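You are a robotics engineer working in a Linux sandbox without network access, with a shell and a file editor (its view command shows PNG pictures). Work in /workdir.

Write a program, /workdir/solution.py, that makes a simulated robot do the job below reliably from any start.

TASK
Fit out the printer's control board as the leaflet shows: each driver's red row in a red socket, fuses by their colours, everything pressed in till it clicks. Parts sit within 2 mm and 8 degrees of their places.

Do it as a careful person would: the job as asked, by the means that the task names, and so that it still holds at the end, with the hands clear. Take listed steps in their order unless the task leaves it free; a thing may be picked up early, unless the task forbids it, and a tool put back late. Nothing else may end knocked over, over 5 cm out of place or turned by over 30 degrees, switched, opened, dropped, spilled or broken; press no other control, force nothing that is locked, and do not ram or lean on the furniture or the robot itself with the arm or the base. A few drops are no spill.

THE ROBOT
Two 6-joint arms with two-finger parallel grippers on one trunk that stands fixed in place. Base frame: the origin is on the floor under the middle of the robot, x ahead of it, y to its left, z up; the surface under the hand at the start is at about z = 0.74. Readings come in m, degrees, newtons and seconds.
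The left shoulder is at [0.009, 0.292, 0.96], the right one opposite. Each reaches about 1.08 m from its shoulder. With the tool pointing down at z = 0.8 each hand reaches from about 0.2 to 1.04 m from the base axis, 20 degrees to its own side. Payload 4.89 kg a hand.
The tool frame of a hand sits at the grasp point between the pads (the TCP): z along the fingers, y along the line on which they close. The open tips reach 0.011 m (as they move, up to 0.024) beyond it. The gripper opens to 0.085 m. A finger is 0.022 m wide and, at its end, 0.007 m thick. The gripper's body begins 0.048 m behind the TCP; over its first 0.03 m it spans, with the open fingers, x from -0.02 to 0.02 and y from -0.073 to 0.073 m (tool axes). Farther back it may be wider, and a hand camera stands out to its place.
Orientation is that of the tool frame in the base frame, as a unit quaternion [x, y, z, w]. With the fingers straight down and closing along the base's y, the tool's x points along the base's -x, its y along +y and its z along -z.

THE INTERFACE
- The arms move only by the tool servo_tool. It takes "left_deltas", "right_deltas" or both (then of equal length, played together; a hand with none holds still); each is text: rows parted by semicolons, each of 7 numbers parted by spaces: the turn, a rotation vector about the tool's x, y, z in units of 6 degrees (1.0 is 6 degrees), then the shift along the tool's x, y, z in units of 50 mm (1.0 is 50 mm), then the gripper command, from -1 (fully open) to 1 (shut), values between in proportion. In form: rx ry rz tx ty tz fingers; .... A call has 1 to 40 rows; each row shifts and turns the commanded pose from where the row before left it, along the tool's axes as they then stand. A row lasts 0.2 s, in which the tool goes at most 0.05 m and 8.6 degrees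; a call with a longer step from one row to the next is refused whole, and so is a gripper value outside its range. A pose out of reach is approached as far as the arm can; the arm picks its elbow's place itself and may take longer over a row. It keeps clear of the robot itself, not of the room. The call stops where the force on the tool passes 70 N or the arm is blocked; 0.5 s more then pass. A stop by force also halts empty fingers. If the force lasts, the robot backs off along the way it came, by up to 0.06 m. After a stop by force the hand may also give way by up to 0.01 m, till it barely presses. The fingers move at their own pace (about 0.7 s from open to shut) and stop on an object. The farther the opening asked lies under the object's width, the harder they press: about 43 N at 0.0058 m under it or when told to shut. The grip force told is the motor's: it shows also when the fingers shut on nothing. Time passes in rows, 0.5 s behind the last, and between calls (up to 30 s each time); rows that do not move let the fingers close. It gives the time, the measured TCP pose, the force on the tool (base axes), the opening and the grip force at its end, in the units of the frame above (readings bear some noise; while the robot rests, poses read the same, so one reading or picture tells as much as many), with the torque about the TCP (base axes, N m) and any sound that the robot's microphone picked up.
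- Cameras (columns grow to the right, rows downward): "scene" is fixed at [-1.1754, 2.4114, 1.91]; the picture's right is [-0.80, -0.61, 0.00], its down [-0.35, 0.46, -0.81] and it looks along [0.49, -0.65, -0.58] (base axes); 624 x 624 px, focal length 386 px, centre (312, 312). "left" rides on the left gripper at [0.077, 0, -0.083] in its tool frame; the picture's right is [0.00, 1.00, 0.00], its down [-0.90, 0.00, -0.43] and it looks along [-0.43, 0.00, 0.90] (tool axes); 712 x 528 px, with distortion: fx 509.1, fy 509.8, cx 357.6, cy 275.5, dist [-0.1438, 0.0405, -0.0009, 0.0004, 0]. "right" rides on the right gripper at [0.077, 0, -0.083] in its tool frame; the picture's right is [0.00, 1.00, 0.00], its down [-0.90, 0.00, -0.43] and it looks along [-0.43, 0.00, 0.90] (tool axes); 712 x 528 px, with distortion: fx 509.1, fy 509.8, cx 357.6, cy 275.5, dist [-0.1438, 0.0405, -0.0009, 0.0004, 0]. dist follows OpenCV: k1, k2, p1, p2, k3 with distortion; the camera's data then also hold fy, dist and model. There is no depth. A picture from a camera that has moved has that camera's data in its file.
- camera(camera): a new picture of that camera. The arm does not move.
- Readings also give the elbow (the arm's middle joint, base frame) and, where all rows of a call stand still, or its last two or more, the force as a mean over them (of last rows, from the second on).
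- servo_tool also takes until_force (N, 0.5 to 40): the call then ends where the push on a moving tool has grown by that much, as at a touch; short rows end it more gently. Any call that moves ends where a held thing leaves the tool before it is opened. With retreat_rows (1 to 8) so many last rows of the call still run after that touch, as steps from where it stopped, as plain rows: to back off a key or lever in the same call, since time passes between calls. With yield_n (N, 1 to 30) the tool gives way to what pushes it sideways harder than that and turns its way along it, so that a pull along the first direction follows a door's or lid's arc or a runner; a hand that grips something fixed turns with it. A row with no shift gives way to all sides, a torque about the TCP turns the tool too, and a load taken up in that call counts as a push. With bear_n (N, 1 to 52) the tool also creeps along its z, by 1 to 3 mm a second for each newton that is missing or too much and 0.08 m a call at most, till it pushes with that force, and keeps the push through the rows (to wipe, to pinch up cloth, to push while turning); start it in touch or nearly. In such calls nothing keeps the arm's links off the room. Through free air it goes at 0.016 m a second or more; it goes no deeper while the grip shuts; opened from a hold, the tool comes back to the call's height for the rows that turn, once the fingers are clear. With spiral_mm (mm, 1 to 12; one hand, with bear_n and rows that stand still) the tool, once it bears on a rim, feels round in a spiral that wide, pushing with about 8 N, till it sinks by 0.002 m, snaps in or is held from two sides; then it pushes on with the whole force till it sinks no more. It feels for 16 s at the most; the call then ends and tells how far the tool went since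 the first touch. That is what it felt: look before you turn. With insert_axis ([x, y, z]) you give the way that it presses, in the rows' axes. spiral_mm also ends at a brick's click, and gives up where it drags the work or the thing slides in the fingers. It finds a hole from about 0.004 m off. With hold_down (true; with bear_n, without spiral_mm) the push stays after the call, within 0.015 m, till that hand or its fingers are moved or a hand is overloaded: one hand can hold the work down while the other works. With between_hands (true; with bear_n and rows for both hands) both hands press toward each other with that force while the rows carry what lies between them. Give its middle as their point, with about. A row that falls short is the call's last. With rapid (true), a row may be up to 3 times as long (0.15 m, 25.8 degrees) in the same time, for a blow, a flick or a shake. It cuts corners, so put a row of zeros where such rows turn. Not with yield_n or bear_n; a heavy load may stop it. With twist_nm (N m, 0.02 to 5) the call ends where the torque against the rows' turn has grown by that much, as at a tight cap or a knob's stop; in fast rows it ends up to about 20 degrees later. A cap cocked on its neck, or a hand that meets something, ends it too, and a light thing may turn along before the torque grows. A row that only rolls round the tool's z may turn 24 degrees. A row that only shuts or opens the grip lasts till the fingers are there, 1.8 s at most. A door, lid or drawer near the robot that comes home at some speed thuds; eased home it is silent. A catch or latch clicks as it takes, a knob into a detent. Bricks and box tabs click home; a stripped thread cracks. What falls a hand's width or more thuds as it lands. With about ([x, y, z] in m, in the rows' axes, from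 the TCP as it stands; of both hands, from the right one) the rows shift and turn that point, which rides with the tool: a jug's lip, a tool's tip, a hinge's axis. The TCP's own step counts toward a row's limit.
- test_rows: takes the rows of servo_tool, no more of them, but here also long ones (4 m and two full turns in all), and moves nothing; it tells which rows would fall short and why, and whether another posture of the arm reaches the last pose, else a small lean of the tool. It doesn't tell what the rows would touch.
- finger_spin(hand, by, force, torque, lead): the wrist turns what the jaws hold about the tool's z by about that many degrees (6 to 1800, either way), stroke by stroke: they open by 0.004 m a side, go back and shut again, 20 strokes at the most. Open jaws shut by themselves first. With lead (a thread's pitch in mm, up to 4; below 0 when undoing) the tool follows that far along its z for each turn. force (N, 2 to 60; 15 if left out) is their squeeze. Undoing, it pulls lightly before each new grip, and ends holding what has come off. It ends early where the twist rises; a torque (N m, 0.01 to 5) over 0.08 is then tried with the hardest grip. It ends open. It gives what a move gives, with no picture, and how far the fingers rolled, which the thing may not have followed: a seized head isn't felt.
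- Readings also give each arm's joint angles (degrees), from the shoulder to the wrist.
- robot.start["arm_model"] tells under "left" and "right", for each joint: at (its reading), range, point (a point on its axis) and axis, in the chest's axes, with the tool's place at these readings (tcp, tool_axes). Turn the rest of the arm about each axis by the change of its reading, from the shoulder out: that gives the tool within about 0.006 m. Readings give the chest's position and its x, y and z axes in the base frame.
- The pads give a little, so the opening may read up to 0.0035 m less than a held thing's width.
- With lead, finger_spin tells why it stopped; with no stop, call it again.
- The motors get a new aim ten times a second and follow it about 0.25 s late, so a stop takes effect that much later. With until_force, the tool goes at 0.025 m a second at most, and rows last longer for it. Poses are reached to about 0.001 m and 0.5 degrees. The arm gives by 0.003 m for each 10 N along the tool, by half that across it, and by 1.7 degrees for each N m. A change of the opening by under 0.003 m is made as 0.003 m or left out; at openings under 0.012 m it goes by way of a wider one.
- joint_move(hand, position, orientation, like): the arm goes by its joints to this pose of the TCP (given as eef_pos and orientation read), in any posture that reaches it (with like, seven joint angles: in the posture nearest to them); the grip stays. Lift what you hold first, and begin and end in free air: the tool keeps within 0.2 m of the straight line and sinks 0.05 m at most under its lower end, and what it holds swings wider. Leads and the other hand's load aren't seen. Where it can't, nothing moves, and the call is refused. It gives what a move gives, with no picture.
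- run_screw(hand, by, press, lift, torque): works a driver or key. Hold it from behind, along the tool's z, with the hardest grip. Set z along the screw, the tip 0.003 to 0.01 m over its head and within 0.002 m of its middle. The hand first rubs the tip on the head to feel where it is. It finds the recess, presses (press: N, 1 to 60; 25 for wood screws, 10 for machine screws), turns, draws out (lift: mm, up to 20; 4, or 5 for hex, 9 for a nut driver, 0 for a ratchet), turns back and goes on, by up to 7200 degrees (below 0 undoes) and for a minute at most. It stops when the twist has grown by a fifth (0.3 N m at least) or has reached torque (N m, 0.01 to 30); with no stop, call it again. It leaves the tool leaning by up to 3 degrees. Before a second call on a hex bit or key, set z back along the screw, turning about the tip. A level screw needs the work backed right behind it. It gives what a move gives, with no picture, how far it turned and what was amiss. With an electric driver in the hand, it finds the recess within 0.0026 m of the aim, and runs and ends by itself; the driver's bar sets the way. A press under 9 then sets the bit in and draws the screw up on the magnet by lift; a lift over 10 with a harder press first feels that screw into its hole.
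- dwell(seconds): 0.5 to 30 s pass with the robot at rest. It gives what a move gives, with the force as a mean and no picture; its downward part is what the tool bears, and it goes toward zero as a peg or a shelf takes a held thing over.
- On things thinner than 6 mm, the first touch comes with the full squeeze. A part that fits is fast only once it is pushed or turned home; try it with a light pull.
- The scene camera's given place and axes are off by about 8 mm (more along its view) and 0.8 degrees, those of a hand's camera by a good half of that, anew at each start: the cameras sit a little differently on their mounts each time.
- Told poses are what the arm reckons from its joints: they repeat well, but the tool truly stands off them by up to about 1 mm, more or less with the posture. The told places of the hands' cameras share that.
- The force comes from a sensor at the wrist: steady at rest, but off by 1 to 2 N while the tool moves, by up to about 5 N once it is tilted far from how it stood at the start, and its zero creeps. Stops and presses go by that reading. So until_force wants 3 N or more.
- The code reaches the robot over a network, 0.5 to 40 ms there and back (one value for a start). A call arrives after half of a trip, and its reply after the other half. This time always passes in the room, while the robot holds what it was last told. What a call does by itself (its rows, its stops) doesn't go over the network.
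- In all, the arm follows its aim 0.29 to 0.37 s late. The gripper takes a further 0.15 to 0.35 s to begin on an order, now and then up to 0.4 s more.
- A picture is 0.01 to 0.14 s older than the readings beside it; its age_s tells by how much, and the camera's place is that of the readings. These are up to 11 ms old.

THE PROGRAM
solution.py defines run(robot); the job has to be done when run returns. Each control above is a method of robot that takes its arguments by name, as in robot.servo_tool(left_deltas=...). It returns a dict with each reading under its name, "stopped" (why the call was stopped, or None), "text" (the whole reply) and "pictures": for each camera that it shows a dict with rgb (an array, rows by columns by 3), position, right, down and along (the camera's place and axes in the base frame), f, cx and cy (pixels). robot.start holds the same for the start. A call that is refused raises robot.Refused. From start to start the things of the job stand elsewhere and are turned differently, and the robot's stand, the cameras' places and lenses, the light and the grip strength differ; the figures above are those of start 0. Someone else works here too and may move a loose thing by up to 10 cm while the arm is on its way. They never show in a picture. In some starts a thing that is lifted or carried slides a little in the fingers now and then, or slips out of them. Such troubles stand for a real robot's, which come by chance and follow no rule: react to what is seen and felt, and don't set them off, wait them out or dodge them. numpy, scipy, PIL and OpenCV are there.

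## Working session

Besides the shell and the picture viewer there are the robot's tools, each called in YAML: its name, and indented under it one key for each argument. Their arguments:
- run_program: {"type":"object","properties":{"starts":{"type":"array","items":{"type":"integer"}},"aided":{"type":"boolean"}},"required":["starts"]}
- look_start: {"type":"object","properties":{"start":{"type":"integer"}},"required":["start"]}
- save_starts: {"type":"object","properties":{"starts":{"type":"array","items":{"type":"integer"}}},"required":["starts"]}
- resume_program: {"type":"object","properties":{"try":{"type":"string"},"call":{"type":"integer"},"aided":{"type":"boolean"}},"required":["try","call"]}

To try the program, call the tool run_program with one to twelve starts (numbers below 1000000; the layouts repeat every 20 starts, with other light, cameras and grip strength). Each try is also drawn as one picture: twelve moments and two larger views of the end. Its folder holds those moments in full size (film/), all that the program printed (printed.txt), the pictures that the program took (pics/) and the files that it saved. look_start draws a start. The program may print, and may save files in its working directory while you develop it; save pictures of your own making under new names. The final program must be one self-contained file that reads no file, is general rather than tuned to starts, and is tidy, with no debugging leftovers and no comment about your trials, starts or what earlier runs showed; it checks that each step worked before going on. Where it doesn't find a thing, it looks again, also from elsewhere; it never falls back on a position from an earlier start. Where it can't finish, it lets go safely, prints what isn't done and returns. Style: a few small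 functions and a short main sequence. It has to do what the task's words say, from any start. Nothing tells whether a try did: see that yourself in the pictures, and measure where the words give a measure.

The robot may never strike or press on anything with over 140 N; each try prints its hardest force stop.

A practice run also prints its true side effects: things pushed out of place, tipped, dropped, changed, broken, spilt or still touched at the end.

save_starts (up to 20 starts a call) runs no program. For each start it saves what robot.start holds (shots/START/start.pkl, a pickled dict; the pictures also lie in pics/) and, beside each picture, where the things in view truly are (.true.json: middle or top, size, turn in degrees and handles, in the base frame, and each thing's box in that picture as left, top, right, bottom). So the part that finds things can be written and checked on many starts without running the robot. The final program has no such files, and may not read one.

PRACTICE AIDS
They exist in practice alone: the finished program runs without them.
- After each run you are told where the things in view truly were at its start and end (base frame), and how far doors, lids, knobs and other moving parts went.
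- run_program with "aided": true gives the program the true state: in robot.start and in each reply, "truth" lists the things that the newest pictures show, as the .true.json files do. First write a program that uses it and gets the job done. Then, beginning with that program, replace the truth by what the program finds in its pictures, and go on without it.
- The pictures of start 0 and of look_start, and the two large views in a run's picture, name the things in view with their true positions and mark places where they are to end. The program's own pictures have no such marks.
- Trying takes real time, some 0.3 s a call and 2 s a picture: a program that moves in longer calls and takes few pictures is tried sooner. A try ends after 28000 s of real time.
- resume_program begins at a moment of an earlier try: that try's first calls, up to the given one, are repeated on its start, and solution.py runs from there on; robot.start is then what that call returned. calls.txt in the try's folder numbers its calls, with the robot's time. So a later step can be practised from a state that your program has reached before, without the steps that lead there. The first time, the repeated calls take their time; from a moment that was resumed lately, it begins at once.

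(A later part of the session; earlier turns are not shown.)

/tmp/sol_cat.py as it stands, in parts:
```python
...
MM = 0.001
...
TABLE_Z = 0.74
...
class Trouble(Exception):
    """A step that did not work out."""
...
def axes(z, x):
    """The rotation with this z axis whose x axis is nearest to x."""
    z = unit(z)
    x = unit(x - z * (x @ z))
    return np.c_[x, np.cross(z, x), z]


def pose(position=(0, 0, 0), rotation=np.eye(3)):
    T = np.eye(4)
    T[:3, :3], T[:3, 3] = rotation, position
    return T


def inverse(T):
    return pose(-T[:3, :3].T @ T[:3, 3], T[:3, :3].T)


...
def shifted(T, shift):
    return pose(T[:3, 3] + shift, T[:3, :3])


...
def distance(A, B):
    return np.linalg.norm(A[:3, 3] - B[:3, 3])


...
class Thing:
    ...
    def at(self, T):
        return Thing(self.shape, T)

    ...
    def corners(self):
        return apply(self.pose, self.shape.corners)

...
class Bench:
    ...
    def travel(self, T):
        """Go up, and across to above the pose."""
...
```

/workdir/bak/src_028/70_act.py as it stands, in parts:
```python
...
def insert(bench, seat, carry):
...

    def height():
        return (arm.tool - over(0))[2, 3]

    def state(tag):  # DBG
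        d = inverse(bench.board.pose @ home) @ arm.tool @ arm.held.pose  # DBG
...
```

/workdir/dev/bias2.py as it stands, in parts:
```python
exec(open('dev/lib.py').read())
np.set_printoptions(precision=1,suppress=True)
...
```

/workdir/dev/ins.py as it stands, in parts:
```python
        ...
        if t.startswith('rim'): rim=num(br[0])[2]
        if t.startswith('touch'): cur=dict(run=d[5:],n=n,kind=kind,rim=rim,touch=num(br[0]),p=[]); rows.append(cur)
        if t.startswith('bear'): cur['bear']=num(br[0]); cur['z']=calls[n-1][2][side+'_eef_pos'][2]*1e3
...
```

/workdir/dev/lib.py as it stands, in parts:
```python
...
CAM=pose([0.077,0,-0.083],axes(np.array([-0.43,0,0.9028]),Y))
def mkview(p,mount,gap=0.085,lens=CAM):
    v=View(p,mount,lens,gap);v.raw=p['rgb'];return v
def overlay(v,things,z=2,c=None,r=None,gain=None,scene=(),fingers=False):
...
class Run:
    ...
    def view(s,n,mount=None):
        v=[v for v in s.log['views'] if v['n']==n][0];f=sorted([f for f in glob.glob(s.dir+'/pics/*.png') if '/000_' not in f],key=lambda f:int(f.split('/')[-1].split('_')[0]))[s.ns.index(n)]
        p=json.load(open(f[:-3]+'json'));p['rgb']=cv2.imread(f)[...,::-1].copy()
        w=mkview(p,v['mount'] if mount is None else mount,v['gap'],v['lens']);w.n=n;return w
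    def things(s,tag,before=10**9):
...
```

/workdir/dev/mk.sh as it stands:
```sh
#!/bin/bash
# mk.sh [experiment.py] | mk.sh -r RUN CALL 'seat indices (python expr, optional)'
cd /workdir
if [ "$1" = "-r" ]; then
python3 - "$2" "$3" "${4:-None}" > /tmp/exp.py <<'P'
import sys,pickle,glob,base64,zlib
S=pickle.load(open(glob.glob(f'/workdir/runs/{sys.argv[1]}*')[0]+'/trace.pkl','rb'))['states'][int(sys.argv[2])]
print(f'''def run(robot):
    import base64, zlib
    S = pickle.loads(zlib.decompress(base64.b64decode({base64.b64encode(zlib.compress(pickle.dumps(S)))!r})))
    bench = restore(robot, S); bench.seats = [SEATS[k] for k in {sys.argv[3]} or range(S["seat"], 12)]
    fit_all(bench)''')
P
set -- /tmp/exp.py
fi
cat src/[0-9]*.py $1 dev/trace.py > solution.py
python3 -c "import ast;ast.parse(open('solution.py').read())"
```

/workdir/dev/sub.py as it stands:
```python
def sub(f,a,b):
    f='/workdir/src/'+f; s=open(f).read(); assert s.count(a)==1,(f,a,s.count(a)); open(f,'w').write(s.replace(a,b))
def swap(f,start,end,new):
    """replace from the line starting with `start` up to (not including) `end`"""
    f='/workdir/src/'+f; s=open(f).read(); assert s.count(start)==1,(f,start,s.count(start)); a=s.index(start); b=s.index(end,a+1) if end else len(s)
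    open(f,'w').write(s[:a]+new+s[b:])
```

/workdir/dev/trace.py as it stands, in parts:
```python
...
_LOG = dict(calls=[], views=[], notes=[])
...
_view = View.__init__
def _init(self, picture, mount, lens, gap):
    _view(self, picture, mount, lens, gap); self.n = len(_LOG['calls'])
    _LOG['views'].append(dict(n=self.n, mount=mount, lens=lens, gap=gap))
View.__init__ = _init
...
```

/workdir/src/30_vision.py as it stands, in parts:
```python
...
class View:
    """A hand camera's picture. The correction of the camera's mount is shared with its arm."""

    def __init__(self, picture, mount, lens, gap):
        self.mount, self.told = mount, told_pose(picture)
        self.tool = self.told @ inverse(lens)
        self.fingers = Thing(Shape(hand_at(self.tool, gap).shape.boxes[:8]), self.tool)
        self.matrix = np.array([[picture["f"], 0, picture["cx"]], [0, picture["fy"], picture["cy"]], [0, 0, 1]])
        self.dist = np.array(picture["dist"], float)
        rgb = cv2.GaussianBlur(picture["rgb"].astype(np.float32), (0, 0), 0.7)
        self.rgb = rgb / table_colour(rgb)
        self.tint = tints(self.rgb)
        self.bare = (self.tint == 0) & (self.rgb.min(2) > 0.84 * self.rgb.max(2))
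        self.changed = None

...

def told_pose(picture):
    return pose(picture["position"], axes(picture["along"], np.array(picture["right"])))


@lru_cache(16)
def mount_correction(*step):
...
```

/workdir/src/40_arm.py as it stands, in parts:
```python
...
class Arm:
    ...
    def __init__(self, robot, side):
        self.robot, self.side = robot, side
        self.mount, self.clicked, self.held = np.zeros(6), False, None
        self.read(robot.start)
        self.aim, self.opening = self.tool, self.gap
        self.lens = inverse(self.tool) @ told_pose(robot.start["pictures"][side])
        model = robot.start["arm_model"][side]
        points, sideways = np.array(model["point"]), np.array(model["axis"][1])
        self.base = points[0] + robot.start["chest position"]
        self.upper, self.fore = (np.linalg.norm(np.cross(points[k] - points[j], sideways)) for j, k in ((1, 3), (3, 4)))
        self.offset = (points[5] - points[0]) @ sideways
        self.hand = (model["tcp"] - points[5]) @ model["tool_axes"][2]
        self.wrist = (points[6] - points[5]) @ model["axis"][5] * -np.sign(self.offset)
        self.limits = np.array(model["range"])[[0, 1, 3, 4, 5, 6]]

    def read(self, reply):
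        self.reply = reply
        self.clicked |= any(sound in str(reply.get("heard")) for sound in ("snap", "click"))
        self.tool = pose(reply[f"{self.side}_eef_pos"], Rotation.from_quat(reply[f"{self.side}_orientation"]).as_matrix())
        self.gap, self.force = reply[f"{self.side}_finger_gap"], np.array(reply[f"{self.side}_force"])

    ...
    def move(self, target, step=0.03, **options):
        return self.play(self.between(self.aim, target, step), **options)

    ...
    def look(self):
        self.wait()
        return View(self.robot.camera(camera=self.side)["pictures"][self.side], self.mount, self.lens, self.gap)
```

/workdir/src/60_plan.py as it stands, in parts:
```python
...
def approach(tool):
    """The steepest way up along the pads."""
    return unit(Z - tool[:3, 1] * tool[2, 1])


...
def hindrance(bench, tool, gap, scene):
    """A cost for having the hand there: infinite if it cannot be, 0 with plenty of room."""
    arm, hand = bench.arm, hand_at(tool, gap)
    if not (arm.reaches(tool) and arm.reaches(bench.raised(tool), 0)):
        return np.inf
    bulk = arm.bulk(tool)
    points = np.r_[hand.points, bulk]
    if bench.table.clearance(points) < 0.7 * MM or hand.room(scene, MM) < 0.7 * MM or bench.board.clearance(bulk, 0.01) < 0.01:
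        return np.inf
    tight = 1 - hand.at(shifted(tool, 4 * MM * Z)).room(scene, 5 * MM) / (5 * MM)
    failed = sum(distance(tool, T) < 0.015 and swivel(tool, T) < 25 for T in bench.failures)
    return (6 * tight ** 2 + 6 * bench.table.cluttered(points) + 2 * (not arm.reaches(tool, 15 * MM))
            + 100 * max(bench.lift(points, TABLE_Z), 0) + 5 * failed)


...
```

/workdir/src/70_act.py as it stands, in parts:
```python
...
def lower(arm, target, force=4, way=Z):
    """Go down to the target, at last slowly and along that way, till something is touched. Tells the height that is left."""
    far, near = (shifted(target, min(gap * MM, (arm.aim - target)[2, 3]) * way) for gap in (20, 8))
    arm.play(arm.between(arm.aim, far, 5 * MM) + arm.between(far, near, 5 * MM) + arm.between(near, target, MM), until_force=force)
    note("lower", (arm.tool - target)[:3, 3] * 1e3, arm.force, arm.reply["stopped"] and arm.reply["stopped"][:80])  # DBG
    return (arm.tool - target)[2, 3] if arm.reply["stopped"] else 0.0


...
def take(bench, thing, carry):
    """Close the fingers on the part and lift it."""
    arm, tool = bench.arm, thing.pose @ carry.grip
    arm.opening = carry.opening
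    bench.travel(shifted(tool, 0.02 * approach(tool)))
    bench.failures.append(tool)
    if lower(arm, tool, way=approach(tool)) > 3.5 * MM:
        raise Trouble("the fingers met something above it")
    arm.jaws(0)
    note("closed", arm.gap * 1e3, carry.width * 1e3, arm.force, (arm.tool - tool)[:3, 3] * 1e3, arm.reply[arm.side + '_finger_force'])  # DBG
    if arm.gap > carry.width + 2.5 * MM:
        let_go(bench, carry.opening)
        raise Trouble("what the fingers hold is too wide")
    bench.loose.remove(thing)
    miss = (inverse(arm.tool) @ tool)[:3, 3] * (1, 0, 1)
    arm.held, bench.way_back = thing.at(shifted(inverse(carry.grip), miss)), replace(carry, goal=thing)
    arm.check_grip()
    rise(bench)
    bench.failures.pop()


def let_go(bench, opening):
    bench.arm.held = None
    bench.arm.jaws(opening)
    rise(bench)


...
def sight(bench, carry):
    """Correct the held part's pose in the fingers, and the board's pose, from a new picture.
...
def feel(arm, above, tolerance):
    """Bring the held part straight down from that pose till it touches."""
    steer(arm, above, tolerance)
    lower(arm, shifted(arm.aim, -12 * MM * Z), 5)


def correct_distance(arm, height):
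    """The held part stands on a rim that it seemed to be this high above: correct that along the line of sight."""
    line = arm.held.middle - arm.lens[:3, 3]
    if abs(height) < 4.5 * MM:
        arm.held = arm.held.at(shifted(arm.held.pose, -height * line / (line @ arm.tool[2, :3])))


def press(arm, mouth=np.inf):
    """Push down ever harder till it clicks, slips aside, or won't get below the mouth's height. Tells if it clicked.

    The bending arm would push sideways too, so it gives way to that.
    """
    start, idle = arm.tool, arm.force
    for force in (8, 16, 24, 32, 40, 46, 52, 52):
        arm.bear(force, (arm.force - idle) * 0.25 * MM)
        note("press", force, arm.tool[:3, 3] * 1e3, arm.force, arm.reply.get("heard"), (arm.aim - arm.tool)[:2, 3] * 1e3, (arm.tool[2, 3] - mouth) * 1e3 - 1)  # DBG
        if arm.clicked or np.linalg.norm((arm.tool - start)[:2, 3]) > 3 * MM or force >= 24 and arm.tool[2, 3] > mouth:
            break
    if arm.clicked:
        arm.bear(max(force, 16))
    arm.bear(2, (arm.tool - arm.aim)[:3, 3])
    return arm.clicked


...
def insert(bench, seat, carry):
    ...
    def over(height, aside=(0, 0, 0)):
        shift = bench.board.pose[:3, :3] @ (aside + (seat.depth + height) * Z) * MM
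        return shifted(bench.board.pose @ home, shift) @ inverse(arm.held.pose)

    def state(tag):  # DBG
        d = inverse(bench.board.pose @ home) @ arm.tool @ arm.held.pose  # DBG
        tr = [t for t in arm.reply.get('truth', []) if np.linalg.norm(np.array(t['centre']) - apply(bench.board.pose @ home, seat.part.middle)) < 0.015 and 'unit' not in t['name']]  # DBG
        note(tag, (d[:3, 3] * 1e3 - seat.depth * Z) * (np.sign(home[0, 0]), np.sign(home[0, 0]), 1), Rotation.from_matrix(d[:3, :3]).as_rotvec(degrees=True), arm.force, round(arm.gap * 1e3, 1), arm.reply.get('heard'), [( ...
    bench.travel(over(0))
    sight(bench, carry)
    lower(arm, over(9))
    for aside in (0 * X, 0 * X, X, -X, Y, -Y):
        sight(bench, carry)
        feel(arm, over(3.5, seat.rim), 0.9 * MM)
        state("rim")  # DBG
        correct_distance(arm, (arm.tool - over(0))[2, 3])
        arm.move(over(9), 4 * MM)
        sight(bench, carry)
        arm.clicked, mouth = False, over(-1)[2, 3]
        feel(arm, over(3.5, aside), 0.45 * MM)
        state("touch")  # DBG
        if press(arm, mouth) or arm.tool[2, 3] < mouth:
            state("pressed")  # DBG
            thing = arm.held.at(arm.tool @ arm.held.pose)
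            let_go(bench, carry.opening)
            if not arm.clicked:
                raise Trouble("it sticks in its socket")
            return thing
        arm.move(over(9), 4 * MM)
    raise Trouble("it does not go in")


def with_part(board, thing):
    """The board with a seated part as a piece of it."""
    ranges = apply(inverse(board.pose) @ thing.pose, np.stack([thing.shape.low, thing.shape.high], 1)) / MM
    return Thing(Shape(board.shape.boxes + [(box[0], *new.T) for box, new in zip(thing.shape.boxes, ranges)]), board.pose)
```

```bash
cd /workdir && cat > /tmp/ed.py <<'E'
exec(open('dev/sub.py').read())
sub('30_vision.py','''    """A hand camera's picture. The correction of the camera's mount is shared with its arm."""

    def __init__(self, picture, mount, lens, gap):
        self.mount, self.told = mount, told_pose(picture)
        self.tool = self.told @ inverse(lens)
''','''    """A hand camera's picture, placed by the arm's own reading. The correction of the mount is shared with the arm."""

    def __init__(self, picture, tool, lens, mount, gap):
        self.tool, self.told, self.mount = tool, tool @ lens, mount
''')
swap('30_vision.py','def told_pose(picture):','@lru_cache(16)','')
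sub('40_arm.py','''        self.lens = inverse(self.tool) @ told_pose(robot.start["pictures"][side])
''','''        picture = robot.start["pictures"][side]
        self.lens = inverse(self.tool) @ pose(picture["position"], axes(picture["along"], np.array(picture["right"])))
''')
sub('40_arm.py','[self.side], self.mount, self.lens, self.gap)','[self.side], self.tool, self.lens, self.mount, self.gap)')
sub('60_plan.py','distance(tool, T) < 0.015 and','distance(tool, T) < 0.03 and')
sub('70_act.py','''    """Close the fingers on the part and lift it."""''','''    """Close the fingers on the part and lift it. For a thin one they first go down till they touch the table."""''')
sub('70_act.py','''    if lower(arm, tool, way=approach(tool)) > 3.5 * MM:
''','''    deeper = 3.5 * MM * (thing.corners[:, 2].max() < TABLE_Z + 7 * MM)
    if lower(arm, shifted(tool, -deeper * approach(tool)), way=approach(tool)) > 3.5 * MM + deeper:
''')
swap('70_act.py','def correct_distance(arm, height):','def press(','''def correct_distance(arm, height):
    """The held part stands on a rim that it seemed to be this high above: correct that along the line of sight."""
    line = arm.held.middle - arm.lens[:3, 3]
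    if abs(height) < 4.5 * MM:
        arm.held = arm.held.at(shifted(arm.held.pose, -height * line / (line @ arm.tool[2, :3])))


''')
swap('70_act.py','    bench.travel(over(0))','def with_part','''    bench.travel(over(0))
    sight(bench, carry)
    lower(arm, over(9))
    for attempt, aside in enumerate((0 * X, 0 * X, 0.8 * X, -0.8 * X, 0.8 * Y, -0.8 * Y)):
        sight(bench, carry)
        feel(arm, over(3.5, seat.rim), 0.9 * MM)
        state("rim")  # DBG
        correct_distance(arm, max(height(), 0) if attempt else height())
        arm.move(over(9), 4 * MM)
        sight(bench, carry)
        arm.clicked, mouth = False, over(-1)[2, 3]
        feel(arm, over(3.5, aside), 0.45 * MM)
        state("touch")  # DBG
        if height() > MM:
            correct_distance(arm, height())
        elif press(arm, mouth) or arm.tool[2, 3] < mouth:
            state("pressed")  # DBG
            thing = arm.held.at(arm.tool @ arm.held.pose)
            let_go(bench, carry.opening)
            if not arm.clicked:
                raise Trouble("it sticks in its socket")
            return thing
        arm.move(over(9), 4 * MM)
    raise Trouble("it does not go in")


''')
sub('70_act.py','''    def state(tag):  # DBG''','''    def height():
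        return (arm.tool - over(0))[2, 3]

    def state(tag):  # DBG''')
s=open('dev/trace.py').read()
s=s.replace("""def _init(self, picture, mount, lens, gap):
    _view(self, picture, mount, lens, gap); self.n = len(_LOG['calls'])
    _LOG['views'].append(dict(n=self.n, mount=mount, lens=lens, gap=gap))""","""def _init(self, picture, tool, lens, mount, gap):
    _view(self, picture, tool, lens, mount, gap); self.n = len(_LOG['calls'])
    _LOG['views'].append(dict(n=self.n, mount=mount, lens=lens, gap=gap, tool=tool))""")
open('dev/trace.py','w').write(s)
s=open('dev/lib.py').read()
s=s.replace("""def mkview(p,mount,gap=0.085,lens=CAM):
    v=View(p,mount,lens,gap)""","""def told_pose(picture): return pose(picture["position"], axes(picture["along"], np.array(picture["right"])))
def mkview(p,mount,gap=0.085,lens=CAM,tool=None):
    v=View(p,told_pose(p)@inverse(lens) if tool is None else tool,lens,mount,gap)""").replace("v['gap'],v['lens']);","v['gap'],v['lens'],v.get('tool'));")
open('dev/lib.py','w').write(s)
s=open('dev/ins.py').read()
s=s.replace("rows.append(cur)","rows.append(cur); cur['bear']=cur['touch']; cur['z']=calls[n-1][2][side+'_eef_pos'][2]*1e3")
open('dev/ins.py','w').write(s)
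E
python3 /tmp/ed.py; grep -n told_pose src/*.py
dev/mk.sh -r 029_start26 594 '[5]'
```

```text
(no output)
```

resume_program:
  try: "029_start26"
  call: 594
  aided: true

```text
start 26: the program ran to its end; ended at 1603 s after 71 calls; force stops 0; side effects: none; picture: runs/030_start26/film.png
truly, at the start (base frame, m): control unit middle [0.832, -0.16, 0.786], turned -90.0 degrees; stepper driver middle [0.648, -0.14, 0.747], turned -143.0 degrees; stepper driver middle [0.805, 0.025, 0.747], turned -84.0 degrees; stepper driver middle [0.927, -0.045, 0.747], turned 88.0 degrees; stepper driver middle [0.712, -0.01, 0.747], turned 135.0 degrees; stepper driver middle [0.875, 0.028, 0.747], turned -85.0 degrees; red fuse middle [0.867, -0.287, 0.744], turned 133.0 degrees; blue fuse middle [0.787, -0.413, 0.742], turned -33.0 degrees; yellow fuse middle [0.784, -0.332, 0.745], turned 46.0 degrees; relay middle [0.953, -0.359, 0.748], turned -31.0 degrees; terminal plug middle [0.639, -0.288, 0.746], turned -64.0 degrees; terminal plug middle [0.651, -0.21, 0.746], turned 86.0 degrees; fan mount middle [0.716, -0.167, 0.747], turned 91.0 degrees; fuse rack middle [0.802, -0.32, 0.745], turned -90.0 degrees; red tape gun middle [0.816, 0.209, 0.769], turned 10.0 degrees
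truly, at the end (base frame, m): control unit middle [0.832, -0.16, 0.786], turned -90.0 degrees; stepper driver middle [0.852, -0.104, 0.807], turned -90.0 degrees; stepper driver middle [0.852, -0.16, 0.807], turned -90.0 degrees; stepper driver middle [0.852, -0.216, 0.807], turned -90.0 degrees; stepper driver middle [0.852, -0.132, 0.807], turned -90.0 degrees; stepper driver middle [0.852, -0.188, 0.807], turned -90.0 degrees; red fuse middle [0.807, -0.086, 0.805], turned 90.0 degrees; relay middle [0.953, -0.359, 0.748], turned -31.0 degrees; terminal plug middle [0.651, -0.21, 0.746], turned 86.0 degrees; fan mount middle [0.716, -0.167, 0.747], turned 91.0 degrees; red tape gun middle [0.816, 0.209, 0.769], turned 10.0 degrees; fuse rack middle [0.802, -0.32, 0.745], turned -90.0 degrees; shipping carton left bottom flap middle [0.7, 0.625, 0.748], turned to 0.0 degrees (shut 90.0, open 0.0); control board leaflet middle [1.135, -0.136, 0.873], turned -98.0 degrees; shipping carton front bottom flap middle [0.696, 0.595, 0.742], turned to 0.0 degrees (shut 90.0, open 0.0)
truly, parts that move: shipping carton left bottom flap turns from 90 (shut) to 0 (open) degrees: 0 at the start, 0 to 0 on the way, 0 at the end; shipping carton front bottom flap turns from 90 (shut) to 0 (open) degrees: 0 at the start, 0 to 0 on the way, 0 at the end; shipping carton right bottom flap turns from 90 (shut) to 0 (open) degrees: -0 at the start, -0 to -0 on the way, -0 at the end; shipping carton right wall turns from 90 (shut) to 0 (open) degrees: 2 at the start, 2 to 2 on the way, 2 at the end; shipping carton back bottom flap turns from 90 (shut) to 0 (open) degrees: 0 at the start, 0 to 0 on the way, 0 at the end; shipping carton back top flap turns from 90 (shut) to 0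 (open) degrees: 0 at the start, 0 to 0 on the way, 0 at the end
[71] cpu 8.965
```

```bash
cd /workdir; ls; ls bak; cp -r src bak/src_030; dev/mk.sh; wc -l src/*.py solution.py; ls runs | tail -20
```

```text
bak
dev
notes.txt
pics
runs
shots
solution.py
src
start0
v
src_019
src_019b
src_020
src_024
src_025
src_026
src_027
src_028
src_029
    29 src/00_head.py
   160 src/10_geom.py
   136 src/20_models.py
   286 src/30_vision.py
   150 src/35_table.py
   128 src/40_arm.py
   202 src/50_bench.py
   156 src/60_plan.py
   220 src/70_act.py
   128 src/90_main.py
  1641 solution.py
  3236 total
025_start4
025_start6
026_start0
026_start11
026_start7
026_start9
027_start9
028_start16
028_start2
028_start21
028_start25
028_start32
028_start34
029_start24
029_start26
029_start28
029_start32
029_start33
029_start35
030_start26
```

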